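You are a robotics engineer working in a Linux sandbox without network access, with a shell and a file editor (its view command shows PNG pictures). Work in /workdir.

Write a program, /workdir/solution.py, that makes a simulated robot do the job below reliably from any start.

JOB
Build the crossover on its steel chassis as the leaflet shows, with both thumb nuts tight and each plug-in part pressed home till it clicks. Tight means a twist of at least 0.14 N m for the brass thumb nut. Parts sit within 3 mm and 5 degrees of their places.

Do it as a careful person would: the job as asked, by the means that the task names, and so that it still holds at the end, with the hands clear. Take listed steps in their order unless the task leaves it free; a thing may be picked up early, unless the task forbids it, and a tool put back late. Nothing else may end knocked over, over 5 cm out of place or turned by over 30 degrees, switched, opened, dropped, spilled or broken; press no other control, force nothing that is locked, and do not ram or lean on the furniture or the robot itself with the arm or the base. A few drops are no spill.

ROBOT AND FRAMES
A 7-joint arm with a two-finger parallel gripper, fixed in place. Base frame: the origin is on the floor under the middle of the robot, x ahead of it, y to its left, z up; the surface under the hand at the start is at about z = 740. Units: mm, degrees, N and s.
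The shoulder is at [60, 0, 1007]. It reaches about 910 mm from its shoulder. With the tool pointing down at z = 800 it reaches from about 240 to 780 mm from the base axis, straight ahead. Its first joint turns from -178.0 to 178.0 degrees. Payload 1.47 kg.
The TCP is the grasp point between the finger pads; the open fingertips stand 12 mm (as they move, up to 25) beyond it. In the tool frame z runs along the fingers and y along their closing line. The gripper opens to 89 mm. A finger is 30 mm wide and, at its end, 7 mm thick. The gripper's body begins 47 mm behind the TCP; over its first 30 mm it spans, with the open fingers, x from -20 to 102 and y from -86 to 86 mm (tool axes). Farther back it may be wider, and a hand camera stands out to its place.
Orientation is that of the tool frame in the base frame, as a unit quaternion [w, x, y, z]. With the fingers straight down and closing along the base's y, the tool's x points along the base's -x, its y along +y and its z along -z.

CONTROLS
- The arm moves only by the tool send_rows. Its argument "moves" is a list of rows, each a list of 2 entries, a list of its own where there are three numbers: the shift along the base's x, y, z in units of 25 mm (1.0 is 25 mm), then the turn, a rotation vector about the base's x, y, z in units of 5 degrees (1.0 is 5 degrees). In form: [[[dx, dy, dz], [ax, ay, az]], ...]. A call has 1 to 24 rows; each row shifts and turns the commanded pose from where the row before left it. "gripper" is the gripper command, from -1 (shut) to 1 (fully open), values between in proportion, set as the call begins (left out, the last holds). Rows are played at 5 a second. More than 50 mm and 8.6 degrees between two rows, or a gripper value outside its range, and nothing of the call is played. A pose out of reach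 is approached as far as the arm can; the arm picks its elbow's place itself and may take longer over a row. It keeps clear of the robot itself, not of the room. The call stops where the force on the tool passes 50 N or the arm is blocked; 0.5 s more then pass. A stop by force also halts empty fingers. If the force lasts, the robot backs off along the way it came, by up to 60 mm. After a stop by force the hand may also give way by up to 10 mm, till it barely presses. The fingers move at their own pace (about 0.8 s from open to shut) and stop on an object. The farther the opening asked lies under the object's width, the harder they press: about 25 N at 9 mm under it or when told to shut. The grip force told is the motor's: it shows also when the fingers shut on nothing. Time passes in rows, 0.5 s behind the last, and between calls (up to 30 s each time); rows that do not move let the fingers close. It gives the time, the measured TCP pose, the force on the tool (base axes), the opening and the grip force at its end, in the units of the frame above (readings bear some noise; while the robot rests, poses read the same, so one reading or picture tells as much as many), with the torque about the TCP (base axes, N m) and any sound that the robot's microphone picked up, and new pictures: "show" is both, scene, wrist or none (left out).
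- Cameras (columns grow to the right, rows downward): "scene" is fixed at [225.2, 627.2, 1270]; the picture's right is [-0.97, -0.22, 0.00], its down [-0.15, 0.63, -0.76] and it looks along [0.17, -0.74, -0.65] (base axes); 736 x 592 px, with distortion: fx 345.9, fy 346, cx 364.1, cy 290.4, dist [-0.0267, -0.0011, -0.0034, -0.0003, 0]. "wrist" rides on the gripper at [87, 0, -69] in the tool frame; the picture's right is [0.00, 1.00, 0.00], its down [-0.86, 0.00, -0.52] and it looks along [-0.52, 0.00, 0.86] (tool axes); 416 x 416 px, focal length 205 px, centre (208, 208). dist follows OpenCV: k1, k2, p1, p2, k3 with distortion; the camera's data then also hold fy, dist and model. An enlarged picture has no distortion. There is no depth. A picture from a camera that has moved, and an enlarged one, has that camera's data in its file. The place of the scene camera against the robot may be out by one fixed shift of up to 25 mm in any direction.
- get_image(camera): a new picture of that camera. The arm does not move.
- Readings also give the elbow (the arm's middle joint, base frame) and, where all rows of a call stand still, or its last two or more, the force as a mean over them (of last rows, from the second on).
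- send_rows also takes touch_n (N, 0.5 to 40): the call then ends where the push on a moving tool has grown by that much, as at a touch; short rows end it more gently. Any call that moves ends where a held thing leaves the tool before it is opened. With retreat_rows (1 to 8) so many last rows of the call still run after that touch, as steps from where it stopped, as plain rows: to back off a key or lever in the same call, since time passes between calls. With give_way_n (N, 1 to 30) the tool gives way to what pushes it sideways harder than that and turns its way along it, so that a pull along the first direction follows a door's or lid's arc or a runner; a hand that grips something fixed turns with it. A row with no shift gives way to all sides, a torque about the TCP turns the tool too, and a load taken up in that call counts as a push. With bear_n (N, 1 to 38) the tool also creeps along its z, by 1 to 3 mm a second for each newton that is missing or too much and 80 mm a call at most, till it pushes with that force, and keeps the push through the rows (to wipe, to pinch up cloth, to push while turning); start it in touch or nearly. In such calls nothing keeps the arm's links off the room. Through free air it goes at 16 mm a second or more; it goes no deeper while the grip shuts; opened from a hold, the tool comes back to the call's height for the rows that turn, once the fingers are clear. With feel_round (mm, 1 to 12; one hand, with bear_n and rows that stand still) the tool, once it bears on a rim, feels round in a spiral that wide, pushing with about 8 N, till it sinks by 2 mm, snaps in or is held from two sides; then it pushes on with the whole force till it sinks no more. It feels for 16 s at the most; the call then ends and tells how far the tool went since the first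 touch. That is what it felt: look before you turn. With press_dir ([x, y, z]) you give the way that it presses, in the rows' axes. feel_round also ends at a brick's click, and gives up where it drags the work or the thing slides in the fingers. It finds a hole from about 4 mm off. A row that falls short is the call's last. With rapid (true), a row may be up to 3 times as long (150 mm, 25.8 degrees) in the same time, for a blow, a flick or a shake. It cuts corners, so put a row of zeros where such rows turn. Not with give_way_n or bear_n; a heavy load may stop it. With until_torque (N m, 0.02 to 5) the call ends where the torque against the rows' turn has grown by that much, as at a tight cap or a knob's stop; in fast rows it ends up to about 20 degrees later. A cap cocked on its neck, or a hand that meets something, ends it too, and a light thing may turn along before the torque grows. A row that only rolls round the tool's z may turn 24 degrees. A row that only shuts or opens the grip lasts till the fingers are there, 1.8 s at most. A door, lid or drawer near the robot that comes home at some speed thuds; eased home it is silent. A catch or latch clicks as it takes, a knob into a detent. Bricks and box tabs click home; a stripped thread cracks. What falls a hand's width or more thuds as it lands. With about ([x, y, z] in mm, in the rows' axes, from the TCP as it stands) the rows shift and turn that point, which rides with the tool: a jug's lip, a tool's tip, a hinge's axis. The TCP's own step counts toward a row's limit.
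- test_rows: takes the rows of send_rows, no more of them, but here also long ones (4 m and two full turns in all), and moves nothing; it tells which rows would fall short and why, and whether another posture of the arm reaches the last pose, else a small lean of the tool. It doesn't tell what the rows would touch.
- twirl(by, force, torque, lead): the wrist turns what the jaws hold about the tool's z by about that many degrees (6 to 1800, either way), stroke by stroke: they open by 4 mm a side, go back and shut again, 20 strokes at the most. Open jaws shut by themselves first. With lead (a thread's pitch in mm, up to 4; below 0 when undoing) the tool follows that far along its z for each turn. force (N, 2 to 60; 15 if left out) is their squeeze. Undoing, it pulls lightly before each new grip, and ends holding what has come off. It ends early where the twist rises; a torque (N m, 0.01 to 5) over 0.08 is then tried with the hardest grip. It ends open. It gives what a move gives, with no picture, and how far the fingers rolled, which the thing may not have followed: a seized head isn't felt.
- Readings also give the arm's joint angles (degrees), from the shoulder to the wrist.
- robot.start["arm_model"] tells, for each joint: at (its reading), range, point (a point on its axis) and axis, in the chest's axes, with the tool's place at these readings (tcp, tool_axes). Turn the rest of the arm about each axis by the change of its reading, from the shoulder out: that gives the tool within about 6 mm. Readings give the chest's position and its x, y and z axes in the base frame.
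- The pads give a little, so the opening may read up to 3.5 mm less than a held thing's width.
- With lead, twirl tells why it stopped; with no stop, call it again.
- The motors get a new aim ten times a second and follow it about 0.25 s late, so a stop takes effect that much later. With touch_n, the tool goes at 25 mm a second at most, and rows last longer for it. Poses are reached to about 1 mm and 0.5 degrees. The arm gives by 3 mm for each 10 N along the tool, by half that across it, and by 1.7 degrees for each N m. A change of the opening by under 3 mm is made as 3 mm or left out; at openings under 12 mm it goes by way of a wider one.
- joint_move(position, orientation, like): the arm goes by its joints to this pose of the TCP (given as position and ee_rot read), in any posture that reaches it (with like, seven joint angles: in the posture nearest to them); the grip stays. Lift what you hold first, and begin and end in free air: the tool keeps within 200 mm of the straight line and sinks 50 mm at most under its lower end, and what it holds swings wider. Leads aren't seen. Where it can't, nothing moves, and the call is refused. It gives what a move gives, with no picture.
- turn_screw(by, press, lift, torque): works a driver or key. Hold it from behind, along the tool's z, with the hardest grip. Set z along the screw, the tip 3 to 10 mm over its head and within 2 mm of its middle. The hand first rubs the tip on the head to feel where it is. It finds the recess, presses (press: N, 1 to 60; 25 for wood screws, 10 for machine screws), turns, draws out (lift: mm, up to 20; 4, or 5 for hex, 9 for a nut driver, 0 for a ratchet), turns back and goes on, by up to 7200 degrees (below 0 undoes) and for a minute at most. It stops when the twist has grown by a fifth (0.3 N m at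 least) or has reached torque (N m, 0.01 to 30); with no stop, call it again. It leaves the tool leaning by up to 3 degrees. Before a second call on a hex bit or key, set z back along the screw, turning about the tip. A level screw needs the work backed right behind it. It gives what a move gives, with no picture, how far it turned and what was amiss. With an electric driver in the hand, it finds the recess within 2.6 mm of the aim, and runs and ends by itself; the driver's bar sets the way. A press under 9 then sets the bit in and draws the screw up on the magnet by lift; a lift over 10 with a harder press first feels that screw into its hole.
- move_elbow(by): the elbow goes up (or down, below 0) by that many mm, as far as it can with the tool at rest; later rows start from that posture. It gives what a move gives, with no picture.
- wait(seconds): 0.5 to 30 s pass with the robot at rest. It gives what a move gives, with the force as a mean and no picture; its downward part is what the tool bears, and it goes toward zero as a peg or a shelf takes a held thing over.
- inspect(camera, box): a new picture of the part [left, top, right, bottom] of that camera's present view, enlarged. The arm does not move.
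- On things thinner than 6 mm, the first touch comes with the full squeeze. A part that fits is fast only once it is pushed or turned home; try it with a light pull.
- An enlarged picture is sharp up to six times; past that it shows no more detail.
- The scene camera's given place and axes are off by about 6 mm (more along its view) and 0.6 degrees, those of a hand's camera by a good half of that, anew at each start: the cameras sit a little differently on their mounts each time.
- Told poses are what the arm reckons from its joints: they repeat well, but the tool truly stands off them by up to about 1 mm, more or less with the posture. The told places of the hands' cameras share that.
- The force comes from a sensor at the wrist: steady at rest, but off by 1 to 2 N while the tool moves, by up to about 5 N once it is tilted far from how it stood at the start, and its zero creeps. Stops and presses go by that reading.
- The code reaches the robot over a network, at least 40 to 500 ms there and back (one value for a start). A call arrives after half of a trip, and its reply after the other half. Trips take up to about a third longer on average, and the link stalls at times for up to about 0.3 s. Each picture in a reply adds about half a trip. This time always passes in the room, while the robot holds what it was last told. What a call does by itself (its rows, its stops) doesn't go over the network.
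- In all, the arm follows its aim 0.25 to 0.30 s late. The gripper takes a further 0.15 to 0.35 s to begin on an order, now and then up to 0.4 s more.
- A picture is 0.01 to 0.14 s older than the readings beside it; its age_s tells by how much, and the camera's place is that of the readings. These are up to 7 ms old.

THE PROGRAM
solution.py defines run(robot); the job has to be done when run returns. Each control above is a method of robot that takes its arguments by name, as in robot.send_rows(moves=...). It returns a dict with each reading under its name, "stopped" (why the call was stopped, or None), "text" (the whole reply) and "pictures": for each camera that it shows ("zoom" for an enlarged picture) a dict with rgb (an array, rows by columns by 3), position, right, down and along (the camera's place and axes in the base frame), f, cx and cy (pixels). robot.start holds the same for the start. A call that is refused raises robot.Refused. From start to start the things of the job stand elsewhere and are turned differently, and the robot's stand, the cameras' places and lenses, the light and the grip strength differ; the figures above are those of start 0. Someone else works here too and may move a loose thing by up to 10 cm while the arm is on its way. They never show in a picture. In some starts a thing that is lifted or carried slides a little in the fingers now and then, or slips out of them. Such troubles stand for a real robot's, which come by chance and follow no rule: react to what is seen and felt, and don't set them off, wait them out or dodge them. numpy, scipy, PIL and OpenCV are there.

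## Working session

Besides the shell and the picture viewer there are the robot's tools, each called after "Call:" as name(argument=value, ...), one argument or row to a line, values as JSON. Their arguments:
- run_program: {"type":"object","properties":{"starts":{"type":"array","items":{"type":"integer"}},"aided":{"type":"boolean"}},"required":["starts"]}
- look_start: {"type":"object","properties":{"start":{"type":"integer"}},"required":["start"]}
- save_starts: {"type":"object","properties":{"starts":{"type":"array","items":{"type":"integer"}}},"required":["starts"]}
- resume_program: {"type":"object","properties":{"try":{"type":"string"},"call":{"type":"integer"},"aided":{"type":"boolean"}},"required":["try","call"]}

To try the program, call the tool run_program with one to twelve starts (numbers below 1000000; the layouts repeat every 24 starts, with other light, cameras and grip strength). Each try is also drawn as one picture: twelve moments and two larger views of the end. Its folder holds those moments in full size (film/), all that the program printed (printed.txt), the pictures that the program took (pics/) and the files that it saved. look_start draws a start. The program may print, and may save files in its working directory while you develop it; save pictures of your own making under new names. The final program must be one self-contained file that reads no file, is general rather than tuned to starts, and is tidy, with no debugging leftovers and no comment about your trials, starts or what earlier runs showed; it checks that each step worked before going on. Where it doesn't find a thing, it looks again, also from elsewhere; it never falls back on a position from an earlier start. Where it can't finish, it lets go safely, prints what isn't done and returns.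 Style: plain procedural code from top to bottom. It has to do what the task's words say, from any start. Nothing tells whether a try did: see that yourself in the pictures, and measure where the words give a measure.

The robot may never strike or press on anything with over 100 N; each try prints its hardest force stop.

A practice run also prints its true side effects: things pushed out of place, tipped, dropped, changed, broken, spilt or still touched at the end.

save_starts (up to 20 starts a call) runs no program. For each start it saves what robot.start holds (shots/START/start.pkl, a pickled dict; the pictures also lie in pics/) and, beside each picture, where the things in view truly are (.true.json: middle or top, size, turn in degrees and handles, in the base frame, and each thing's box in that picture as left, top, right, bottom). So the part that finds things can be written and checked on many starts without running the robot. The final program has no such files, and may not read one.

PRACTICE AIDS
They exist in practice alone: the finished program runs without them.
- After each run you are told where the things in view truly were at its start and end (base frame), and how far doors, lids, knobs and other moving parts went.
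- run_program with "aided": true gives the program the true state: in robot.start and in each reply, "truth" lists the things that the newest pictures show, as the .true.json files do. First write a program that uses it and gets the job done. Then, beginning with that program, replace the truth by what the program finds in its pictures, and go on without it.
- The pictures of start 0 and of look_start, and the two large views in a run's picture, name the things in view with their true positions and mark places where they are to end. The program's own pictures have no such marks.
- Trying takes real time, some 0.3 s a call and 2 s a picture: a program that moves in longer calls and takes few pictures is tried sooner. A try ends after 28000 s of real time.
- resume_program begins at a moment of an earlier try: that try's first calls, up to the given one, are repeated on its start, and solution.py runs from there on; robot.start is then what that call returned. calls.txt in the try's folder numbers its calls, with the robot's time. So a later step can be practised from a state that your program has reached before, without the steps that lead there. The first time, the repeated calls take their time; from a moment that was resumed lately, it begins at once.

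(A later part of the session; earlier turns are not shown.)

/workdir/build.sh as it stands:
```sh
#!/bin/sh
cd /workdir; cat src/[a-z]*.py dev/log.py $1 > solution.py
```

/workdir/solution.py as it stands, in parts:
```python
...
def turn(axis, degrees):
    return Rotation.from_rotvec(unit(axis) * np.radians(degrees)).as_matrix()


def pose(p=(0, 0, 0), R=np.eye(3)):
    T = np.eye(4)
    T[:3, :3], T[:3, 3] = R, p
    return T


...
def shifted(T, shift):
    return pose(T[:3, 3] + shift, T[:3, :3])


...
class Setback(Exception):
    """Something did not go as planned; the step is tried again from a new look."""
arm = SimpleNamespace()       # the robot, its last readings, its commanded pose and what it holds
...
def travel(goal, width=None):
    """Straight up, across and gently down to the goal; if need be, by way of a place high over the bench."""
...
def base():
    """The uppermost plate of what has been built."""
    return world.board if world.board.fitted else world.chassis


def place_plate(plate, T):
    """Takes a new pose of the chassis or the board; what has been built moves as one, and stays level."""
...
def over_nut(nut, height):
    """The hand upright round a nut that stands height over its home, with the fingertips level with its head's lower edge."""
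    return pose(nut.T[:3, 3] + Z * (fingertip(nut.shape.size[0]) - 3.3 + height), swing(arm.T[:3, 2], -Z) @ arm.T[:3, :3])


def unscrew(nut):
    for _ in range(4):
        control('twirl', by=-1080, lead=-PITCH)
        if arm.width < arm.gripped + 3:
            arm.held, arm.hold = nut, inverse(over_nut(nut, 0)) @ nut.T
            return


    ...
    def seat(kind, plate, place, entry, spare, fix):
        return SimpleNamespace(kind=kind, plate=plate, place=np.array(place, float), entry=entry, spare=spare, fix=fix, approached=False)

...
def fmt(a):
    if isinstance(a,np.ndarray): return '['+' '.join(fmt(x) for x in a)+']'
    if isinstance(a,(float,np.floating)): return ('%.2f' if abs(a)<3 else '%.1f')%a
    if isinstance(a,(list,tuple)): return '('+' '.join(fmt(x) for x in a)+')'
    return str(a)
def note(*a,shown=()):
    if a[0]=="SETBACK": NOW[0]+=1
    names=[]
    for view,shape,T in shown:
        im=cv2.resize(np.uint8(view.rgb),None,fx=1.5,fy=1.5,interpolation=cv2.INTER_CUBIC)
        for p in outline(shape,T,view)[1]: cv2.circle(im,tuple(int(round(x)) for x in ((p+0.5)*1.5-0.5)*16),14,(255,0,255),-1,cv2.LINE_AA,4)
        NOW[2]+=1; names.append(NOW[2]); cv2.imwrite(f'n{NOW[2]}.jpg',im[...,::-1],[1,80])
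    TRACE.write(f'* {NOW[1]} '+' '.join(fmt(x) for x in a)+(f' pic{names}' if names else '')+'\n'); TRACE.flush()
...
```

```bash
cd /workdir && cat src/a_geom.py && sed -n '88,200p' src/b_models.py && cat src/c_fit.py
```

```text
"""Builds the loudspeaker crossover on its chassis, in the order of the leaflet."""
import functools
import itertools
from types import SimpleNamespace

import cv2
import numpy as np
from scipy.optimize import least_squares
from scipy.spatial.transform import Rotation

# ---------------------------------------------------------------- geometry
# Poses are 4 x 4 matrices; lengths are mm, angles degrees.

X, Y, Z = np.eye(3)


def unit(v):
    v = np.asarray(v, float)
    return v / np.maximum(np.linalg.norm(v, axis=-1, keepdims=True), 1e-9)


def turn(axis, degrees):
    return Rotation.from_rotvec(unit(axis) * np.radians(degrees)).as_matrix()


def pose(p=(0, 0, 0), R=np.eye(3)):
    T = np.eye(4)
    T[:3, :3], T[:3, 3] = R, p
    return T


def inverse(T):
    return pose(-T[:3, :3].T @ T[:3, 3], T[:3, :3].T)


def apply(T, points):
    return np.asarray(points, float) @ T[:3, :3].T + T[:3, 3]


def shifted(T, shift):
    return pose(T[:3, 3] + shift, T[:3, :3])


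def rotvec(R):
    return Rotation.from_matrix(R).as_rotvec()


def nudged(T, step):
    """T shifted by step[:3] and turned about its own origin by step[3:] (radians)."""
    return pose(T[:3, 3] + step[:3], Rotation.from_rotvec(step[3:]).as_matrix() @ T[:3, :3])


def angle(a, b):
    return float(np.degrees(np.arccos(np.clip(unit(a) @ unit(b), -1, 1))))


def swing(a, b):
    """The least turn that takes the direction a to b."""
    return turn(np.cross(a, b), angle(a, b))


def heading(v):
    return float(np.degrees(np.arctan2(v[1], v[0])))


def compass(length, count=8):
    return [turn(Z, a) @ X * length for a in np.arange(count) * 360 / count]


def wrap(degrees):
    return (degrees + 180) % 360 - 180


def block(middle, size, is_round=False):
    """A solid: a box, or a cylinder along z."""
    return pose(middle), np.array(size, float) / 2, is_round


def placed(T, solids):
    return [(T @ S, half, is_round) for S, half, is_round in solids]


def underside(solids):
    """The height of the lowest point of some solids."""
    return min(S[2, 3] - (half[0] * np.hypot(*S[2, :2]) + half[2] * abs(S[2, 2]) if is_round else np.abs(S[2, :3]) @ half)
               for S, half, is_round in solids)


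def distance(solids, points):
    """Signed distance from each point to the nearest of the solids."""
    nearest = np.full(len(points), 1e3)
    for S, half, is_round in solids:
        q = np.abs((points - S[:3, 3]) @ S[:3, :3])
        if is_round:
            q = np.stack([np.hypot(q[:, 0], q[:, 1]) - half[0], q[:, 2] - half[2]], 1)
        else:
            q = q - half
        gap = np.linalg.norm(np.maximum(q, 0), axis=1) + np.minimum(q.max(1), 0)
        nearest = np.minimum(nearest, gap)
    return nearest


def hidden(solids, eye, points):
    """Which of the points lie behind one of the solids as seen from the eye."""
    behind = np.zeros(len(points), bool)
    for S, half, is_round in solids:
        o, d = (eye - S[:3, 3]) @ S[:3, :3], (points - eye) @ S[:3, :3] + 1e-9
        a, b = (-half - o) / d, (half - o) / d
        enter, leave = np.minimum(a, b).max(1), np.maximum(a, b).min(1)
        if is_round:
            dd, od = (d[:, :2] ** 2).sum(1), d[:, :2] @ o[:2]
            root = np.sqrt(np.maximum(od ** 2 - dd * (o[:2] @ o[:2] - half[0] ** 2), 0))
            enter, leave = np.maximum(enter, (-od - root) / dd), np.minimum(leave, (root - od) / dd)
        behind |= (np.minimum(leave, 1) - np.maximum(enter, 0)) * np.linalg.norm(d, axis=1) > 1.0
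    return behind
    edges = [frame_edge(0, 0, 0, 248, 158, gap=7, inset=3)]
    solids, tubes = [block((0, 0, -PLATE / 2), (250, 160, PLATE))], []
    for x, y, height in STUDS.values():
        edges += [ring_edge(x, y, 1.4, 18, -1, gap=1.2), ring_edge(x, y, SPACER - 1, 18, gap=1.2), ring_edge(x, y, height, 4, wall=0)]
        solids += [block((x, y, 5.4), (17.5, 17.5, 10.8), True), block((x, y, height / 2 - 0.5), (5.8, 5.8, height - 1), True)]
        tubes += [(x, y, 0, SPACER - 1, 18), (x, y, SPACER, height - 3, 6)]
    for x, y in PINS:
        edges += [ring_edge(x, y, 0, 5, -1), ring_edge(x, y, PIN, 2, wall=0)]
        solids.append(block((x, y, PIN / 2 - 0.5), (4.8, 4.8, PIN - 1), True))
        tubes.append((x, y, 0, PIN - 3, 5))
    return model(edges, solids, tubes, size=np.array([250, 160, PLATE]))


def board_model():
    """Its origin is the middle of the upper face."""
    edges = [frame_edge(0, 0, 0, 229.5, 139.7, wall=0, gap=5, inset=4), frame_edge(0, 0, HANDLE[2], 43.4, 15, wall=0, gap=4)]
    edges += [ring_edge(x, y, 0, 6.1, wall=0) for x, y in PINS]
    edges += [ring_edge(x, y, 0, 7, wall=0) for x, y, _ in STUDS.values()]
    tracks = [(-35, 18, 50, 4.2), (50, 14, 70, 4.2), (40, -22, 46, 4.2), (-35, -20, 4.2, 36), (4, -26, 4.2, 36), (50, 29, 4.2, 30)]
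    edges += [frame_edge(x, y, 0.2, length, width, wall=0, gap=4) for x, y, length, width in tracks]
    solids = [block((0, 0, -BOARD / 2), (230, 140, BOARD)), block((0, 0, HANDLE[2] / 2), HANDLE)]
    for name, (x, y) in SOCKETS.items():
        length, width, _ = MODELS[name].size
        if MODELS[name].is_round:
            edges += [ring_edge(x, y, SOCKET - 0.2, length + more, wall=0) for more in (0.5, 6.9)]
            continue
        edges.append(frame_edge(x, y, 0.5, length - 1.5, width - 1.5, wall=0))
        for side in (-1, 1):
            solids += [block((x, y + side * (width / 2 + 2), SOCKET / 2), (length + 7, 3, SOCKET)),
                       block((x + side * (length / 2 + 2), y, SOCKET / 2), (3, width, SOCKET))]
    return model(edges, solids, size=np.array([230, 140, BOARD]), is_round=False, grip=1)


def mat_model(length, width, sticks=()):
    """Its origin is the middle of the upper face, which is grey-blue inside a wooden rim."""
    edges = [frame_edge(0, 0, 0, length - 8, width - 8, wall=0, gap=5, inset=8)]
    edges += [frame_edge(x, 40, 12, 10, 160, wall=0, gap=5) for x in sticks]
    solids = [block((0, 0, -MAT / 2), (length, width, MAT))] + [block((x, 40, 6), (10, 160, 12)) for x in sticks]
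    return model(edges, solids, size=np.array([length, width, MAT]))


MODELS = {'spacer': round_part(16, 12, 5.8), 'nut': thumb_nut(),
          'large coil': round_part(52, 24, 7.2), 'small coil': round_part(40, 19, 7.2),
          'blue can': round_part(26, 40, chamfer=1.4), 'black can': round_part(20, 32, chamfer=1.4),
          'yellow capacitor': box_part(36, 18, 28), 'red capacitor': box_part(28, 15, 24),
          'white resistor': box_part(46, 13, 19), 'grey resistor': box_part(34, 13, 19),
          'terminal plug': box_part(24, 17, 21), 'chassis': chassis_model(),
          'parts mat': mat_model(240, 240), 'board rest': mat_model(260, 240, (-40, 40))}
MODELS['board'] = board_model()


# Colours against that of the bench's wood, as logarithms: red over green, green over blue, and
# brightness; then how far each may stray.
NEUTRAL, BLUE_GREY = ((-0.14, -0.21, 0.3), (0.035, 0.04, 0.6)), ((-0.21, -0.25, 0.0), (0.035, 0.04, 0.5))
WHITE = ((-0.135, -0.165, 0.45), (0.04, 0.045, 0.35))
TONES = {'wood': ((0, 0, 0), (0.05, 0.06, 0.35)), 'chassis': NEUTRAL, 'parts mat': BLUE_GREY, 'board rest': BLUE_GREY,
         'board': ((-0.42, 0.07, -0.4), (0.17, 0.13, 0.6)), 'large coil': WHITE, 'small coil': WHITE, 'white resistor': WHITE,
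         'spacer': ((-0.12, -0.135, 0.38), (0.04, 0.05, 0.38)), 'nut': ((0.07, 0.5, -0.3), (0.12, 0.22, 1.0)),
         'blue can': ((-0.5, -0.65, -0.4), (0.22, 0.2, 0.8)), 'black can': ((-0.12, -0.21, -1.15), (0.08, 0.08, 0.55)),
         'yellow capacitor': ((0.02, 0.9, 0.2), (0.11, 0.4, 0.5)), 'red capacitor': ((0.75, -0.15, -0.6), (0.4, 0.14, 0.8)),
         'grey resistor': ((-0.155, -0.21, -0.22), (0.025, 0.03, 0.35)), 'terminal plug': ((0.42, 0.42, -0.2), (0.19, 0.32, 0.6))}

# ---------------------------------------------------------------- fitting models to pictures

def project(view, points):
    c = (points - view.T[:3, 3]) @ view.T[:3, :3]
    return c[..., :2] / np.maximum(c[..., 2:], 1e-3) * view.f + view.centre


def sample(image, pixels):
    pixels = np.float32(pixels).reshape(len(pixels), -1, 2)
    return cv2.remap(image, pixels, None, cv2.INTER_LINEAR, borderMode=cv2.BORDER_REPLICATE)


def in_picture(view, pixels, border=3):
    return ((pixels > border) & (pixels < np.array(view.rgb.shape[1::-1]) - 1 - border)).all(-1)


def outline(shape, T, view, others=()):
    """The edge points that a view shows of a thing: places, pixels and unit normals in the picture."""
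    eye = apply(inverse(T), view.T[:3, 3])
    edges = shape.edges
    to_eye = unit(eye - edges[:, 0])
    edges = edges[np.maximum((edges[:, 2] * to_eye).sum(1), (edges[:, 3] * to_eye).sum(1)) > 0.08]
    points, along = [edges[:, 0]], [edges[:, 1]]
    for x, y, low, high, diameter in shape.tubes:
        flat = (eye - (x, y, 0)) * (1, 1, 0)
        if np.linalg.norm(flat) > diameter + 0.25 * abs(eye[2]):
            heights = np.arange(low + 1, high - 0.5, 2.0)[:, None]
            for side in (-1, 1):
                out = turn(Z, side * np.degrees(np.arccos(diameter / 2 / np.linalg.norm(flat)))) @ unit(flat)
                points.append(out * diameter / 2 + (x, y, 0) + heights * Z)
                along.append(np.tile(Z, (len(heights), 1)))
    points, along = np.concatenate(points), np.concatenate(along) @ T[:3, :3].T
    shown = ~hidden(shape.solids, eye, points) if len(shape.solids) > 1 else np.ones(len(points), bool)
    points = apply(T, points)
    pixels = project(view, points)
    shown &= in_picture(view, pixels)
    shown[shown] = ~hidden(others, view.T[:3, 3], points[shown])
    shown[shown] = sample(view.masked, pixels[shown])[:, 0] == 0 if shown.any() else []
    way = unit(project(view, points + 0.1 * along) - pixels)
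    return points[shown], pixels[shown], np.stack([-way[:, 1], way[:, 0]], 1)[shown]


def find_edges(view, pixels, normals, reach):
    """Looks along each normal for the likeliest edge; gives its offset in pixels and its quality."""
    steps = np.arange(-np.ceil(reach) - 2, np.ceil(reach) + 2.1)
    lines = pixels[:, None] + steps[None, :, None] * normals[:, None]
    gx, gy = sample(view.gx, lines), sample(view.gy, lines)
    nx, ny = normals[:, None, 0:1], normals[:, None, 1:2]
    across = np.linalg.norm(gx * nx + gy * ny, axis=2)
    aside = np.linalg.norm(gx * ny - gy * nx, axis=2)
    left, mid, right = across[:, :-2], across[:, 1:-1], across[:, 2:]
    offset = steps[1:-1] + np.clip(0.5 * (right - left) / np.maximum(2 * mid - left - right, 1e-6), -0.5, 0.5)
    clean = np.maximum(mid - aside[:, 1:-1], 0) ** 2
    quality = clean / (clean + view.grain ** 2) * ((mid >= left) & (mid >= right))
    best = np.argmax(quality * np.exp(-(offset / reach) ** 2) * mid ** 0.2, axis=1)
    rows = np.arange(len(pixels))
    return offset[rows, best], quality[rows, best]


def edge_equations(shape, T, view, reach, others):
    """For each edge point: where it is, which way a shift shows, the shift seen (mm), and a weight."""
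    points, pixels, normals = outline(shape, T, view, others)
    if len(points) < 4:
        return np.zeros((0, 3)), np.zeros((0, 3)), np.zeros(0), np.zeros(0)
    c = (points - view.T[:3, 3]) @ view.T[:3, :3]
    scale = c[:, 2] / view.f
    reach = max(reach, 1.3 * np.median(scale))
    offset, quality = find_edges(view, pixels, normals, reach / np.median(scale))
    ways = np.c_[normals, -(normals * c[:, :2]).sum(1) / c[:, 2]] @ view.T[:3, :3].T
    shift = offset * scale
    return points, ways, shift, quality / (1 + (2 * shift / reach) ** 2) ** 2


def fit(shape, T, views, reaches=(4, 3, 2, 1.4, 1, 0.7, 0.5), slack=(5, 5, 5, 20, 20, 20), others=()):
    """Moves a model onto the edges in the views; slack tells how far it may be off, in mm and degrees.
    Gives the pose and the share of the model's edges that the pictures bear out."""
    stiffness = 0.5 / np.r_[slack[:3], np.radians(slack[3:])] ** 2
    gone, support = np.zeros(6), 0.0
    for reach in reaches:
        found = [edge_equations(shape, T, view, reach, others) for view in views]
        points, ways, shift, weight = (np.concatenate(part) for part in zip(*found))
        if len(points) < 8:
            return T, 0.0
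        J = np.c_[ways, np.cross(points - T[:3, 3], ways)]
        H = (J.T * weight) @ J
        step = np.linalg.solve(H * (1 + 0.01 * np.eye(6)) + np.diag(stiffness), J.T @ (weight * shift) - stiffness * gone)
        T, gone, support = nudged(T, step), gone + step, weight.mean()
    return T, support


def polish(shape, T, views, slack, others):
    """Fits a large thing again from all round a pose, so that it does not stay caught on the wrong edges."""
    best = fit(shape, T, views, (4, 3, 2, 1.4, 1, 0.8, 0.8), slack, others)
    for _ in range(4 * (best[1] < 0.55)):
        guesses = [shifted(best[0], shift) for shift in compass(3, 6) + [3 * Z, -3 * Z] * (slack[2] > 1)]
        other = max((fit(shape, guess, views, (3, 2, 1.4, 1, 0.8, 0.8), slack, others) for guess in guesses), key=lambda f: f[1])
        if other[1] < best[1] + 0.01:
            break
        best = other
    return best


def attitudes(shape):
    """A coarse choice of all the ways in which a part may lie."""
    if not shape.is_round:
        faces = np.eye(3), turn(X, 90), turn(Y, 90)
        leans = [np.eye(3)] + [turn(axis, by) for axis in (X, Y) for by in (-17, 17)]
        return [turn(Z, yaw) @ lean @ face for face in faces for lean in leans for yaw in range(0, 180, 15)]
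    rings = [(0, 1), (20, 6), (42, 10), (68, 16), (90, 24)]
    if len(shape.solids) > 1:
        rings += [(115, 14), (150, 8), (180, 1)]
    return [turn(Z, 360 * i / n) @ turn(Y, tilt) for tilt, n in rings for i in range(n)]


def edge_maps(view, shrink):
    """How strong an edge lies at each pixel of the shrunk picture, for each of eight directions."""
    rgb = cv2.resize(view.rgb, None, fx=shrink, fy=shrink, interpolation=cv2.INTER_AREA)
    gx, gy = cv2.Sobel(rgb, -1, 1, 0, scale=1 / 8), cv2.Sobel(rgb, -1, 0, 1, scale=1 / 8)
    maps = []
    for a in np.arange(8) * np.pi / 8:
        across = np.linalg.norm(gx * np.cos(a) + gy * np.sin(a), axis=2)
        clean = np.maximum(across - 1.5 * np.linalg.norm(gx * np.sin(a) - gy * np.cos(a), axis=2), 0)
        maps.append(cv2.GaussianBlur(cv2.dilate(np.float32(clean / (clean + 1.5 * view.grain)), np.ones((2, 2))), (0, 0), 0.7))
    return np.array(maps)


def search(shape, views, near, spread, floors, z_slack):
    """Tries a part in every attitude at every place within spread of near, lying at one of the heights floors.
    Gives the likeliest poses, refined, each with its support."""
    steps = np.arange(-spread, spread + 0.1, 1.5)
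    moves = np.array([(x, y, z - floors[0]) for x in steps for y in steps for z in floors])
    base, layers = np.r_[near[:2], floors[0] + shape.size.min() / 2], []
    for view in views:
        shrink = min(1.0, 1.3 * np.linalg.norm(view.T[:3, 3] - base) / view.f)
        shifts = np.rint((project(view, base + moves) - project(view, base)) * shrink).astype(int)
        pad = np.abs(shifts).max() + 1
        maps = np.pad(edge_maps(view, shrink), ((0, 0), (pad, pad), (pad, pad)), constant_values=0.2)
        layers.append((view, shrink, pad, maps, shifts @ (1, maps.shape[2])))
    found = [[] for _ in floors]
    for R in attitudes(shape):
        T, score = pose((*near[:2], floors[0] - underside(placed(pose(R=R), shape.solids))), R), np.zeros(len(moves))
        for view, shrink, pad, maps, shifts in layers:
            _, pixels, normals = (a[::2] for a in outline(shape, T, view))
            if len(pixels) > 4:
                u, v = np.rint((pixels.T + 0.5) * shrink - 0.5).astype(int) + pad
                way = np.rint(np.arctan2(normals[:, 1], normals[:, 0]) * 8 / np.pi).astype(int) % 8
                score += maps.ravel()[np.ravel_multi_index((way, v, u), maps.shape)[:, None] + shifts].mean(0)
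        for i, level in enumerate(found):
            best = score[i::len(floors)].argmax() * len(floors) + i
            level.append((score[best], shifted(T, moves[best])))
    return [fit(shape, T, views, (3, 2.5, 2, 1.5, 1.2, 1, 0.7, 0.5, 0.5), (3, 3, z_slack, 20, 20, 20))
            for level in found for _, T in sorted(level, key=lambda f: -f[0])[:8]]


def tone(rgb):
    red, green, blue = np.moveaxis(np.log(rgb + 4.0), -1, 0)
    return np.stack([red - green, green - blue, green], -1)


def likeness(tones, kind):
    middle, spread = np.float32(TONES[kind])
    return np.exp(-0.5 * (((tones - middle) / spread) ** 2).sum(-1))


def as_view(picture, offset, mount):
    """A picture made ready for fitting; offset and mount correct the camera's told pose."""
    axes = np.array([picture['right'], picture['down'], picture['along']]).T
    told = pose(picture['position'] - offset, Rotation.from_matrix(axes).as_matrix())
    rgb = cv2.GaussianBlur(np.float32(picture['rgb']), (0, 0), 0.8)
    gx, gy = cv2.Sobel(rgb, -1, 1, 0, scale=1 / 8), cv2.Sobel(rgb, -1, 0, 1, scale=1 / 8)
    grain = max(2.0, 3 * float(np.median(np.linalg.norm(gx, axis=2))))
    return SimpleNamespace(told=told, T=told @ mount, f=picture['f'], rgb=rgb, gx=gx, gy=gy, grain=grain,
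                           centre=np.array([picture['cx'], picture['cy']]) - 0.5,
                           masked=np.zeros(rgb.shape[:2], np.uint8))
```

```bash
cd /workdir && cat src/e_survey.py src/g_plan.py
```

```text
# ---------------------------------------------------------------- finding the things on the bench

NEEDED = {'large coil': 1, 'small coil': 1, **dict.fromkeys(SOCKETS, 1), 'nut': 2, 'spacer': 4}
MATS = ('parts mat', 'board rest')
FAINT, CLEAR = 0.27, 0.45      # the scores below which a find is not believed, and above which it is beyond doubt


def thing(kind, T, score=1.0, support=1.0):
    return SimpleNamespace(kind=kind, shape=MODELS[kind], T=T, score=score, support=support, fitted=False, sure=False, lead=0.0, tries=0)


def forget(part):
    world.things = [t for t in world.things if t is not part]


def lose(part):
    """Strikes a part off what is known, and notes where to look for it."""
    forget(part)
    world.lost.append(part.T[:3, 3])


def loose(*kinds):
    return [t for t in world.things if t.kind in kinds and not t.fitted]


def solids_but(*left_out):
    return [solid for t in world.things if not any(t is other for other in left_out) for solid in placed(t.T, t.shape.solids)]


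def cell_points(height):
    return np.dstack([CELLS, np.full(CELLS.shape[:2], height)])


def from_above(view, height):
    """A view's colours laid out on the map, and where it has any."""
    pixels = project(view, cell_points(height))
    seen = in_picture(view, pixels, 1) & (sample(view.masked, pixels) == 0)
    return sample(view.tones, pixels), seen


def set_tones(view):
    """Takes the colour cast and the exposure out of a view, by the wood in it. A channel that
    is at its limit may truly be brighter: it is raised as far as makes the colour white."""
    red, green = world.wood + WHITE[0][:2]
    white = np.exp(np.float32([red + green, green, 0]))
    restored = ((view.rgb + 4) / white).max(-1, keepdims=True) * white - 4
    tones = tone(np.where(view.rgb > 244, restored, view.rgb)) - np.float32([*world.wood, 0])
    wood = np.abs(tones[..., :2]).max(-1) < 0.05
    tones[..., 2] -= np.percentile(tones[wood, 2] if wood.mean() > 0.08 else tones[..., 2], 88) - 0.1
    view.tones = tones


def wood_colour(views):
    """The commonest warm colour."""
    tones = np.concatenate([tone(view.rgb[::3, ::3]).reshape(-1, 3) for view in views])
    counts = np.float32(np.histogram2d(tones[:, 0], tones[:, 1], 60, [(0.05, 0.65), (0.15, 0.75)])[0])
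    peak = np.unravel_index(cv2.GaussianBlur(counts, (0, 0), 1.5).argmax(), counts.shape)
    return np.array(peak) * 0.01 + (0.055, 0.155)


def colour_map(layers, kind):
    total = sum(likeness(tones, kind) * seen for tones, seen in layers)
    return np.float32(total / np.maximum(sum(seen.astype(int) for _, seen in layers), 1))


def peaks(image, apart, count):
    """The highest places of a map, which may be a coarser one."""
    image, found, step = image.copy(), [], len(CELLS) // len(image)
    for _ in range(count):
        i, j = np.unravel_index(image.argmax(), image.shape)
        found.append((float(image[i, j]), CELLS[i * step, j * step]))
        cv2.circle(image, (int(j), int(i)), int(apart / CELL / step), -9.0, -1)
    return found


def oblong(length, width, yaw, cell):
    grid = np.stack(np.meshgrid(*[np.arange(-200, 201, cell)] * 2, indexing='ij'), -1) @ turn(Z, yaw)[:2, :2]
    return np.float32((np.abs(grid) < (length / 2, width / 2)).all(-1))


def footprints(things, margin):
    covered = np.zeros(CELLS.shape[:2], np.uint8)
    for t in things:
        corners = apply(t.T, np.array(list(itertools.product((-1, 1), repeat=3))) * (t.shape.size / 2 + margin))
        cv2.fillConvexPoly(covered, cv2.convexHull(np.int32(np.rint((corners[:, 1::-1] - CORNER[::-1]) / CELL))), 1)
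    return covered > 0


def find_plate(kind, views, layers, known):
    """Finds one of the large flat things as an oblong of its colour, then by its edges; the known things hide it."""
    shape, others, guesses = MODELS[kind], [solid for t in known for solid in placed(t.T, t.shape.solids)], []
    height = world.table + (20 if kind == 'board' else shape.size[2])
    colour = (colour_map(layers, kind) * ~footprints(known, 0))[::2, ::2]
    for yaw in range(0, 180, 4):
        inner = oblong(*shape.size[:2], yaw, 2 * CELL)
        border = oblong(*shape.size[:2] + 20, yaw, 2 * CELL) - inner
        match = cv2.filter2D(colour, -1, inner / inner.sum() - 0.6 * border / border.sum(), borderType=cv2.BORDER_CONSTANT)
        guesses += [(score, place, yaw) for score, place in peaks(match, 100, 2)]
    guesses.sort(key=lambda guess: -guess[0])
    leans, slack = [np.eye(3)], (9, 9, 0.3, 0.02, 0.02, 5)
    if kind == 'board':
        leans, slack = leans + [turn(axis, by) for axis in (X, Y) for by in (-7, 7)], (9, 9, 9, 5, 5, 5)
    tried, best = [], thing(kind, None, 0.0)
    for score, place, yaw in guesses:
        if len(tried) == 4 or score * 0.6 < best.score:
            break
        if all(np.linalg.norm(place - p) > 25 or abs(wrap(2 * (yaw - y))) > 12 for p, y in tried):
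            tried.append((place, yaw))
            near = views_of(views, np.r_[place, height], 4, -20)
            for flip, lean in itertools.product((0, 180), leans):
                T = pose((*place, height), lean @ turn(Z, yaw + flip))
                T, support = fit(shape, T, near, (12, 9, 6, 4, 3, 2, 1.5, 1.2, 1.2), slack, others)
                if support * score > best.score:
                    best = thing(kind, T, support * score)
    if best.T is None:
        raise Setback(f'the {kind} is not to be seen')
    return best


def by_sockets(views, T):
    """The board's pose, however it leans, by the coloured floors of four of its sockets; T is a rough guess."""
    marks = []
    for view, kind in itertools.product(views, ('blue can', 'yellow capacitor', 'red capacitor', 'terminal plug')):
        blur = 5 * view.f / np.linalg.norm((view.T - T)[:3, 3])
        spot, ground = (cv2.GaussianBlur(likeness(view.tones, k), (0, 0), b) for k, b in ((kind, blur), ('board', 4 * blur)))
        marks.append((view, np.r_[SOCKETS[kind], 0], cv2.minMaxLoc(spot * np.minimum(ground, 0.1))[3]))

    def misses(step):
        return np.concatenate([project(view, apply(nudged(T, step), point)) - pixel for view, point, pixel in marks])

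    starts = [np.array([0, 0, 0, 0, 0, by]) for by in (0, np.pi)]
    fits = [least_squares(misses, start, loss='cauchy', f_scale=6, x_scale=(50, 50, 50, 1, 1, 1)) for start in starts]
    return nudged(T, min(fits, key=lambda found: found.cost).x)


def views_of(views, point, most, border):
    shown = [view for view in views if in_picture(view, project(view, point), border)]
    return sorted(shown, key=lambda view: np.linalg.norm(view.T[:3, 3] - point))[:most]


def room_round(taken):
    """Maps how far each place lies from what is taken; inside it, below 0."""
    outside, inside = (cv2.distanceTransform(np.uint8(mask), cv2.DIST_L2, 3) for mask in (~taken, taken))
    return (outside - inside) * CELL


def map_clutter(layers):
    """Maps how far each place lies inside (above 0) or outside whatever is neither bench nor part of the job."""
    wood = np.max([likeness(tones, 'wood') * seen for tones, seen in layers], 0) > 0.3
    wood = cv2.morphologyEx(np.uint8(wood), cv2.MORPH_OPEN, np.ones((7, 7), np.uint8))
    _, patch, stats, _ = cv2.connectedComponentsWithStats(wood | footprints([t for t in world.things if t.kind not in NEEDED], 10))
    bench = np.uint8(patch == 1 + stats[1:, cv2.CC_STAT_AREA].argmax())
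    world.clutter = -room_round(cv2.morphologyEx(1 - bench, cv2.MORPH_OPEN, np.ones((37, 37), np.uint8)) > 0)


def floors_near(point):
    """The heights at which something near a point may lie."""
    floors, covered = [world.table], world.table
    for t in world.things:
        if t.kind not in NEEDED:
            local = apply(inverse(t.T), point) * (1, 1, 0)
            within, height = (t.shape.size / 2 - np.abs(local))[:2].min(), apply(t.T, local)[2]
            floors += [height] * bool(within > -15)
            covered = max(covered, height * (within > 12))
    return sorted({round(height) for height in floors if height >= covered})


def colour_match(kind, T, views):
    shape = MODELS[kind]
    points = apply(T, [np.array(p) * shape.size * 0.26 for p in itertools.product((-1, 0, 1), repeat=3)])
    shares = [likeness(sample(view.tones, project(view, points))[:, 0], kind).mean() for view in views]
    return float(np.max(shares) + np.mean(shares)) / 2


def sunk(part):
    """How deep a part would lie inside the bench or the large things, where it seems to be."""
    points = apply(part.T, part.shape.edges[:, 0])
    plates = [solid for t in world.things if t.kind not in NEEDED for solid in placed(t.T, t.shape.solids[:1])]
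    return -min(distance(plates, points).min(), points[:, 2].min() - world.table)


def recognise(kind, views, near, spread, z_slack):
    """The likeliest pose of a part near a place, scored by its edges and its colour. On the board it may lie on top of others."""
    floors = floors_near(near)
    if world.board.fitted and perched(pose(near)):
        floors, z_slack = floors + [floors[-1] + SOCKET * n for n in range(1, 7)], 1.5
    fits = search(MODELS[kind], views, near, spread, floors, z_slack)
    parts = [thing(kind, T, support * colour_match(kind, T, views) ** 0.5, support) for T, support in fits]
    return max(parts, key=lambda part: part.score - 0.1 * max(sunk(part) - 2, 0))


def blobs(kind, layers, allowed, count):
    """Where there are patches of a part's colour and size."""
    blur, strength = np.sort(MODELS[kind].size)[1:].mean() / 3.2 / CELL, []
    for tones, seen in layers:
        colour = likeness(tones, kind) * seen
        strength.append((cv2.GaussianBlur(colour, (0, 0), blur) - cv2.GaussianBlur(colour, (0, 0), 2.2 * blur)) * seen)
    return peaks(np.max(strength, 0) * allowed, 20, count)


def stands_free(part, others):
    """Whether a part lies clear of the other parts and of the chassis's pins and studs."""
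    core = apply(part.T, [np.array(p) * part.shape.size * 0.2 for p in itertools.product((-1, 1), repeat=3)])
    others = [t for t in others if t.kind in (*NEEDED, 'chassis')]
    return distance([s for t in others for s in placed(t.T, t.shape.solids[t.kind == 'chassis':])], core).min() > 0


def perched(T):
    """Whether a pose lies over the chassis or the board."""
    places = [(apply(inverse(plate.T), T[:3, 3]), plate.shape.size) for plate in (world.chassis, world.board)]
    return any(local[2] > 2 and (np.abs(local) < size / 2 + 6)[:2].all() for local, size in places)


def find_parts(wanted, views, area, height):
    """What may be loose parts within an area of the map and near a height, the likeliest first; wanted tells how many of each kind."""
    layers, found, eased = [from_above(view, height) for view in views], [], min(world.searches, 3)
    area = area & (world.clutter < -8) & (radius(cell_points(0)) < 860)
    for kind, count in wanted.items():
        known = [t for t in world.things if t.kind in NEEDED] + [t for t in found if t.score > CLEAR]
        for strength, place in blobs(kind, layers, area & ~footprints(known, 3), count + 9 + 5 * eased):
            same = [t for t in found if t.kind == kind]
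            if strength < 0.04 or sum(t.score > CLEAR for t in same) == count:
                break
            point = np.r_[place, height]
            part = recognise(kind, views_of(views, point, 2, 12) or views_of(views, point, 1, -5), point, 10.5, 0.25)
            part.score *= min(1, strength / 0.25)
            if part.score > 0.15 - 0.03 * eased and stands_free(part, world.things + same):
                found.append(part)
    return sorted(found, key=lambda t: -t.score)

# ---------------------------------------------------------------- choosing grips and places

TILTS = (-33, -25, -17, -9, 0, 10, 20, 30, 45, 62)      # of the hand; above 0 the camera goes up
APPROACH = pose((0, 0, -45))


def closings(part):
    """The directions in which the fingers may close on a part, with its width and the points that the pads meet."""
    S, half, is_round = part.shape.solids[part.shape.grip]
    up = part.T[2, :3]
    ways = [turn(Z, heading(np.cross(Z, up)) + a) @ X for a in range(0, 360, 15)] if is_round else [X, -X, Y, -Y]
    for way in (w for w in ways + [Z, -Z] if abs(w @ up) < 0.45):
        span = (half - 0.5) * (1 - np.abs(way) if not is_round else (0.6, 0.6, 0) if way[2] else Z)
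        points = np.array(list(itertools.product(*(np.linspace(-s, s, 9 if s else 1) for s in span))))
        yield way, extent(2 * half, is_round, way), points


def extent(size, is_round, way):
    return size[2 * (abs(way[2]) > 0.9)] if is_round else np.abs(way) @ size


def outcomes(part, held, lean):
    """How a part that sits turned as held in the hand can be set down; at the tilt lean it would stand
    as it does. Gives for each way the handlings still to come, the tilt, and how far the part has to topple."""
    shape = part.shape
    for face in wrap(lean + np.array([0, 90, -90] if part.kind != 'board' else [0])):
        up, tilt = turn(Y, -face) @ -Z @ held, np.clip(face, TILTS[0], TILTS[-1])
        tipping = np.degrees(np.arctan2(extent(shape.size, shape.is_round, np.cross(up, held[1])), extent(shape.size, shape.is_round, up)))
        if abs(face - tilt) < 0.6 * tipping:
            yield 2 - round(up[2]) + 0.3 * (tipping < 26), tilt, abs(face - tilt)


def ways_to_take(part, spare):
    """All the grips on a part, each with a cost by its bite and by the work that it leaves.
    A grip that takes the part straight to its seat keeps the fingertips spare mm above the part's underside.
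    At the edge of the arm's reach, or among fitted parts, the fingers may come in askew and turn the part as they close."""
    shape, plans = part.shape, []
    S = shape.solids[shape.grip][0]
    middle, floor = apply(part.T, S[:3, 3]), underside(placed(part.T, shape.solids))
    aside, deep = (a.ravel() for a in np.meshgrid(np.arange(-16, 17, 4), np.arange(-20, 21, 1.0)))
    skews = [(0, 0)] + [(by, 0) for by in (7, 13, 19) if radius(middle) > 690]
    skews += [(0, by) for by in (-40, -20, 20, 40) if world.board.fitted and perched(part.T)]
    for (way, width, points), (slant, twist) in itertools.product(closings(part), skews):
        radial, skew = part.T[:3, :3] @ way @ turn(Z, bearing(middle)) @ X, slant + abs(twist)
        if slant and (abs(radial) < 0.5 or (shape.is_round and not way[2] and abs(part.T[2, 2]) < 0.7)):
            continue
        turned = turn(Z, twist) @ turn(np.cross(part.T[:3, :3] @ way, Z), slant * np.sign(radial)) @ part.T[:3, :3]
        y = turned @ way
        z = unit(y[2] * y - Z)
        up = turned[:, 2] if not way[2] else -z if shape.is_round else max([*turned.T, *-turned.T], key=lambda axis: axis[2])
        square = np.degrees(np.arctan2(-up @ np.cross(y, z), -up @ z))
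        level = angle(turned[:, 2], Z) < 7 and not skew and (shape.is_round or abs(way[1]) > 0.9)
        for tilt in [square] * bool(level) + list(TILTS):
            R = np.c_[np.cross(y, z), y, z] @ turn(Y, tilt)
            q = points @ turned.T @ R
            depths = np.minimum(deep[:, None] - q[:, 2], 15 - np.abs(aside[:, None] - q[:, 0]))
            bite, covered = depths.max(1), depths > 0.5
            lever = np.linalg.norm(covered @ q, axis=1) / np.maximum(covered.sum(1), 1)
            over = middle[2] + R[2, 0] * aside + R[2, 2] * deep - 15 * abs(R[2, 0]) - (width / 2 + 12) * abs(R[2, 1]) - floor
            cost = 10 / np.clip(bite, 1, 9) + 2 * (1 - covered.mean(1)) + 0.08 * lever + 0.025 * abs(tilt) + 0.6 * skew
            for steps, lean, topple in [(0, 0, 0)] if tilt is square else outcomes(part, R.T @ turned, tilt - square):
                down = tool_pose((0, 0, 0), 0, lean)[:3, :3]
                under = underside(placed(pose(R=down @ R.T @ turned) @ inverse(S), shape.solids))
                left = down[2, 0] * aside + down[2, 2] * deep - 15 * abs(down[2, 0]) - under
                total = cost + 12 * steps + 0.12 * topple + np.abs(aside) * (0.03 if steps else 0.5) + np.maximum(2.5 - left, 0) ** 1.5
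                good = (bite >= 2.5) & (over > 1.2) & (left > (-1.5 if steps else spare)) & (deep - q[:, 2].min() < 33)
                for i in np.flatnonzero(good & ((aside == 0) | (steps > 0) | (part.kind != 'nut'))):
                    T = pose(middle + R @ (aside[i], 0, deep[i] - fingertip(width)), R)
                    plans.append(SimpleNamespace(cost=total[i], T=T, width=width, bite=bite[i], play=0.4 * skew, direct=not steps, lean=lean))
    return sorted(plans, key=lambda plan: plan.cost)


def nearby(point, reach, *left_out):
    return [solid for solid in solids_but(*left_out) if distance([solid], point[None])[0] < reach]


def reachable(T):
    return all(posture(at) is not None for at in (T, raised(T)))


def failures_at(T):
    return sum(np.allclose(T, other, atol=12) and angle(T[:3, 0], other[:3, 0]) < 25 for other in world.failed_poses)


def choose_grip(part, seat):
    """The best way to take a part: straight to its seat if that can be done, else to a better place. None if there is no way."""
    solids, best, usable = nearby(part.T[:3, 3], 170), None, {}
    for plan in ways_to_take(part, seat.spare if seat else 99):
        if best and plan.cost > best.cost:
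            break
        key = (plan.direct, *plan.T[:3, :3].round(2).ravel())
        if key not in usable:
            usable[key] = reachable(plan.T) and (not plan.direct or at_seat(part, inverse(plan.T) @ part.T, plan.width, seat) is not None)
        for gap in (10, 6) if usable[key] else ():
            opening = plan.width + plan.play + gap
            room = clearance(plan.T @ pose(Z * (fingertip(plan.width) - fingertip(opening))), opening, solids)
            if room > 0.8 and clearance(plan.T @ APPROACH, opening, solids) > 2:
                cost = plan.cost + 2 * max(2.5 - room, 0) + (gap < 10) + intrusion(plan.T, opening) + 5 * failures_at(plan.T)
                cost += 0.01 * abs(roll_of(plan.T))
                if (not best or cost < best.cost) and reachable(plan.T) and reachable(plan.T @ APPROACH):
                    best = SimpleNamespace(**{**vars(plan), 'cost': cost, 'opening': opening})
                if room > 2.5:
                    break
    return best


def at_seat(part, hold, width, seat):
    """How to turn a part on its seat so that the hand has room there, or None."""
    spins = (0,) if part.kind == 'board' else range(0, 360, 15 if part.shape.is_round else 180)
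    solids, choices = nearby(apply(seat.plate.T, seat.place), 170, part), []
    for spin in spins:
        T = seat.plate.T @ pose(seat.place, turn(Z, spin)) @ inverse(hold)
        room = clearance(T, width + 8, solids)
        if room > 0.5:
            outside = np.linalg.norm((T @ CAMERA - seat.plate.T)[:2, 3]) * (part.kind != 'nut')
            choices.append((2 * max(4 - room, 0) + 0.02 * abs(roll_of(T)) + 0.02 * outside, spin, T))
    return next((spin for _, spin, T in sorted(choices, key=lambda choice: choice[0]) if reachable(T)), None)


def plan_push(part):
    """How to push a part with one fingertip to where the fingers can best come down round it: the hand's pose, opening and shift."""
    points, solids = apply(part.T, part.shape.edges[:, 0]), nearby(part.T[:3, 3], 170, part)
    walls = [(S, half, is_round) for S, half, is_round in solids if S[2, 3] + half[2] > points[:, 2].min() + 2]
    crown = np.r_[part.T[:2, 3], points[:, 2].max()]

    def gap(shift):
        return min(distance(walls, points + shift).min(), -on_map(world.clutter, points + shift).max())

    def room(shift):
        grips = [(heading(part.T[:3, :3] @ way) + 90, width + 10) for way, width, _ in closings(part)]
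        return max((clearance(tool_pose(crown + shift + Z * (fingertip(w) - 6), yaw), w, solids) for yaw, w in grips), default=0)

    shifts = [shift for length in (7, 14, 21, 30) for shift in compass(length, 16)
              if min(gap(shift * share) for share in (0.25, 0.5, 0.75, 1)) > min(gap(0), 0) - 1]
    for shift, width, yaw in itertools.product(sorted(shifts, key=room, reverse=True), (20, 55, OPEN), range(0, 360, 15)):
        R, way = tool_pose(crown, yaw)[:3, :3], unit(shift)
        behind = ((crown - points) @ way).max() + np.abs(way @ R) @ (15, 3.5, 0) + 2
        T = pose(crown - way * behind + R @ (0, width / 2 + 3.5, 6 - fingertip(width)), R)
        path = [shifted(T, (shift + 2 * way) * share) for share in (0, 0.5, 1)]
        if clearance(T, width, placed(part.T, part.shape.solids)) > 1 and all(clearance(at, width, solids) > 0.8 for at in path):
            if reachable(T):
                return T, width, shift + 2 * way
    raise Setback(f'the {part.kind} cannot be gripped where it lies')


def shadow(T, shape):
    """Points all over the patch of bench that a thing covers."""
    hull = cv2.convexHull(np.float32(apply(T, shape.edges[:, 0])[:, :2]), clockwise=False)[:, 0]
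    hull = cv2.approxPolyDP(hull, 1.0, True)[:, 0]
    rim = np.concatenate([np.linspace(a, b, 2 + int(np.linalg.norm(b - a) / 10)) for a, b in zip(hull, np.roll(hull, 1, 0))])
    grid = itertools.product(*map(np.arange, hull.min(0) + 5, hull.max(0), (12, 12)))
    return np.array([*rim, *(point for point in grid if cv2.pointPolygonTest(hull, tuple(map(float, point)), False) > 0)])


def free_place(lean):
    """A pose of the hand, tilted by lean, that sets the held part down on bare bench with room all round.
    A part on its side wants its top away from the robot and clear of clutter, as the hand will come from there.
    The board keeps off the place that it came from; it may lap a little over a mat or the bench's near edge."""
    part, choices, beyond = arm.held, [], world.clutter > 0
    if part is world.board:
        taken = beyond & np.roll(beyond, -15, 0) | footprints([t for t in world.things if t.kind not in MATS], 0)
    else:
        taken = beyond | footprints([t for t in world.things + world.kept_free if t is not part], 0)
    room, off_mats = room_round(taken), room_round(footprints([t for t in world.things if t.kind in MATS], 0))
    places = cell_points(world.table)[::6, ::6][np.minimum(room, off_mats)[::6, ::6] > 15]
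    places = places[(radius(places) > 310) & (radius(places) < 660)]
    bearings = np.array([bearing(place) for place in places])
    for yaw in range(0, 360, 15):
        T = tool_pose((0, 0, 0), yaw, lean)
        lowest = min(underside(placed(T @ arm.hold, part.shape.solids)), underside(placed(T, finger_solids(arm.width))) - 1.2)
        T = shifted(T, -(T @ arm.hold)[:3, 3] * (1, 1, 0) - Z * lowest)
        covered, top = places[:, None, :2] + shadow(T @ arm.hold, part.shape), (T @ arm.hold)[:3, 2]
        free, lap = on_map(room, covered).min(1), np.maximum(5 - on_map(off_mats, covered).min(1), 0)
        cost = (200 / np.maximum(free + 5, 1) - 5 * np.minimum(free, 0) + 0.25 * lap + 0.01 * np.abs(radius(places) - 480)
                + 0.003 * np.linalg.norm(places - arm.T[:3, 3], axis=1) + 0.005 * np.abs(wrap(yaw - bearings)))
        if abs(top[2]) < 0.5:
            cost += 0.05 * np.maximum(np.abs(wrap(heading(top) - bearings)) - 70, 0)
            cost += 0.1 * np.maximum(on_map(world.clutter, places[:, None] + 130 * top)[:, 0] + 40, 0)
        for other in world.failed_poses:
            cost += 3 * (angle(T[:3, 0], other[:3, 0]) < 25) + 3 * (np.linalg.norm(places - other[:3, 3], axis=1) < 70)
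        choices += [(cost[i], shifted(T, places[i])) for i in np.argsort(cost)[:150]]
    best = (np.inf, None)
    for cost, T in sorted(choices, key=lambda choice: choice[0]):
        if cost > best[0]:
            break
        cost += 0.2 * intrusion(T, arm.width)
        if cost < best[0] and reachable(T) and clearance(T, arm.width + 14, nearby(T[:3, 3], 320, part)) > 0.3:
            best = (cost, T)
    if best[1] is None:
        raise Setback(f'there is no room to set the {part.kind} down')
    return best[1]
```

```bash
cd /workdir && python3 - <<'EOF'
import glob,re,collections
import numpy as np
c=collections.Counter()
for p in sorted(glob.glob('runs/0[012]*/trace.txt')):
    if int(p[5:8])<14: continue
    L=[l for l in open(p) if l.startswith('* ')]
    for i,l in enumerate(L):
        m=re.match(r'\* (\d+) sight (\w+) \S+ \S+ \S+ \[([^\]]*)\] \[([^\]]*)\]',l)
        if m:
            d=np.array(m[4].split(),float)
            if np.linalg.norm(d[:2])>15: print(p[5:18],m[1],m[2],m[3],'|',m[4],'| prev:',L[i-1][:60].strip())
        m=re.match(r'\* \d+ SETBACK the (.*) is (no longer there|not where it was)',l)
        if m: c[m[1],m[2]]+=1
print(c)
EOF
```

```text
018_start73/t 439 board 584.3 161.3 732.7 | -8.6 19.3 -17.3 | prev: * 435 sight chassis 0.32 0.32 0.18 [638.0 172.0 751.1] [-0.5
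019_start100/ 374 board 558.7 107.5 775.4 | -14.8 -12.3 -14.6 | prev: * 367 SETBACK practice drop of the board
019_start103/ 498 board 570.9 140.3 777.6 | -12.6 -14.8 -12.4 | prev: * 491 SETBACK practice drop of the board
019_start98/t 290 chassis 614.3 -2.65 751.8 | -2.93 -19.7 0.75 | prev: * 283 put spacer [408.2 -316.2 746.7] 0.66
Counter({('spacer', 'not where it was'): 18, ('white resistor', 'not where it was'): 12, ('nut', 'no longer there'): 9, ('blue can', 'not where it was'): 9, ('chassis', 'not where it was'): 8, ('small coil', 'not where it was'): 7, ('spacer', 'no longer there'): 6, ('terminal plug', 'not where it was'): 3, ('small coil', 'no longer there'): 3, ('board', 'no longer there'): 3, ('terminal plug', 'no longer there'): 2, ('grey resistor', 'no longer there'): 2, ('red capacitor', 'not where it was'): 2, ('black can', 'not where it was'): 2, ('large coil', 'no longer there'): 1, ('large coil', 'not where it was'): 1, ('white resistor', 'no longer there'): 1, ('black can', 'no longer there'): 1, ('nut', 'not where it was'): 1, ('grey resistor', 'not where it was'): 1})
```

```bash
cd /workdir && grep -H "SETBACK the \(chassis is not where\|board is no longer\|board is not where\)" runs/01[4-9]*/trace.txt runs/02*/trace.txt | cut -c6-100; grep -h " plate " runs/017*/trace.txt runs/02[12]*/trace.txt | awk '{print $4,$5}' | sort -k2 -n | head -12; grep -H " sight chassis" runs/017*/trace.txt runs/02[12]*/trace.txt | awk '{print $1,$5}' | sort -k2 -n | head -8
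```

```text
015_start18/trace.txt:* 191 SETBACK the chassis is not where it was
018_start73/trace.txt:* 357 SETBACK the board is no longer there
018_start74/trace.txt:* 185 SETBACK the board is no longer there
018_start82/trace.txt:* 56 SETBACK the board is no longer there
019_start98/trace.txt:* 278 SETBACK the chassis is not where it was
019_start98/trace.txt:* 334 SETBACK the chassis is not where it was
019_start98/trace.txt:* 364 SETBACK the chassis is not where it was
019_start98/trace.txt:* 394 SETBACK the chassis is not where it was
019_start98/trace.txt:* 424 SETBACK the chassis is not where it was
019_start98/trace.txt:* 454 SETBACK the chassis is not where it was
019_start98/trace.txt:* 484 SETBACK the chassis is not where it was
chassis 0.47
chassis 0.48
chassis 0.48
chassis 0.48
chassis 0.49
board 0.50
chassis 0.50
board 0.52
chassis 0.52
chassis 0.53
chassis 0.53
chassis 0.53
runs/022_start113/trace.txt:* 0.19
runs/017_start54/trace.txt:* 0.25
runs/017_start64/trace.txt:* 0.32
runs/017_start56/trace.txt:* 0.34
runs/017_start54/trace.txt:* 0.37
runs/017_start56/trace.txt:* 0.37
runs/017_start62/trace.txt:* 0.37
runs/017_start67/trace.txt:* 0.38
```

```bash
cd /workdir && cat > dev/inject4.py <<'EOF'

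import random
rnd=random.SystemRandom(); MODE=rnd.choice(['shift','shift','unscrew','plain','plain','plain']); WHEN=rnd.randrange(1,16); COUNT=[0]
_lu=line_up; _rd=run_down
print('practice mode',MODE)
def line_up(seat):
    COUNT[0]+=1
    if MODE=='shift' and COUNT[0]==WHEN:
        s=turn(Z,rnd.uniform(0,360))@X*rnd.uniform(25,70); s[0]=-abs(s[0])
        p=base(); place_plate(p,shifted(p.T@pose(R=turn(Z,rnd.uniform(-10,10))),s))
        note('INJECT shift',s,seat.kind); print('practice shift',seat.kind,fmt(s))
    return _lu(seat)
def run_down(goal,height):
    global MODE
    nut=arm.held; _rd(goal,height)
    if MODE=='unscrew':
        MODE='plain'; note('INJECT unscrew')
        travel(pose(over_nut(nut,0)[:3,3],goal[:3,:3]),arm.gripped+10); unscrew(nut)
        raise Setback('practice: the nut binds on its stud')
EOF
./build.sh dev/inject4.py && python3 -m py_compile solution.py
```

```text
(no output)
```

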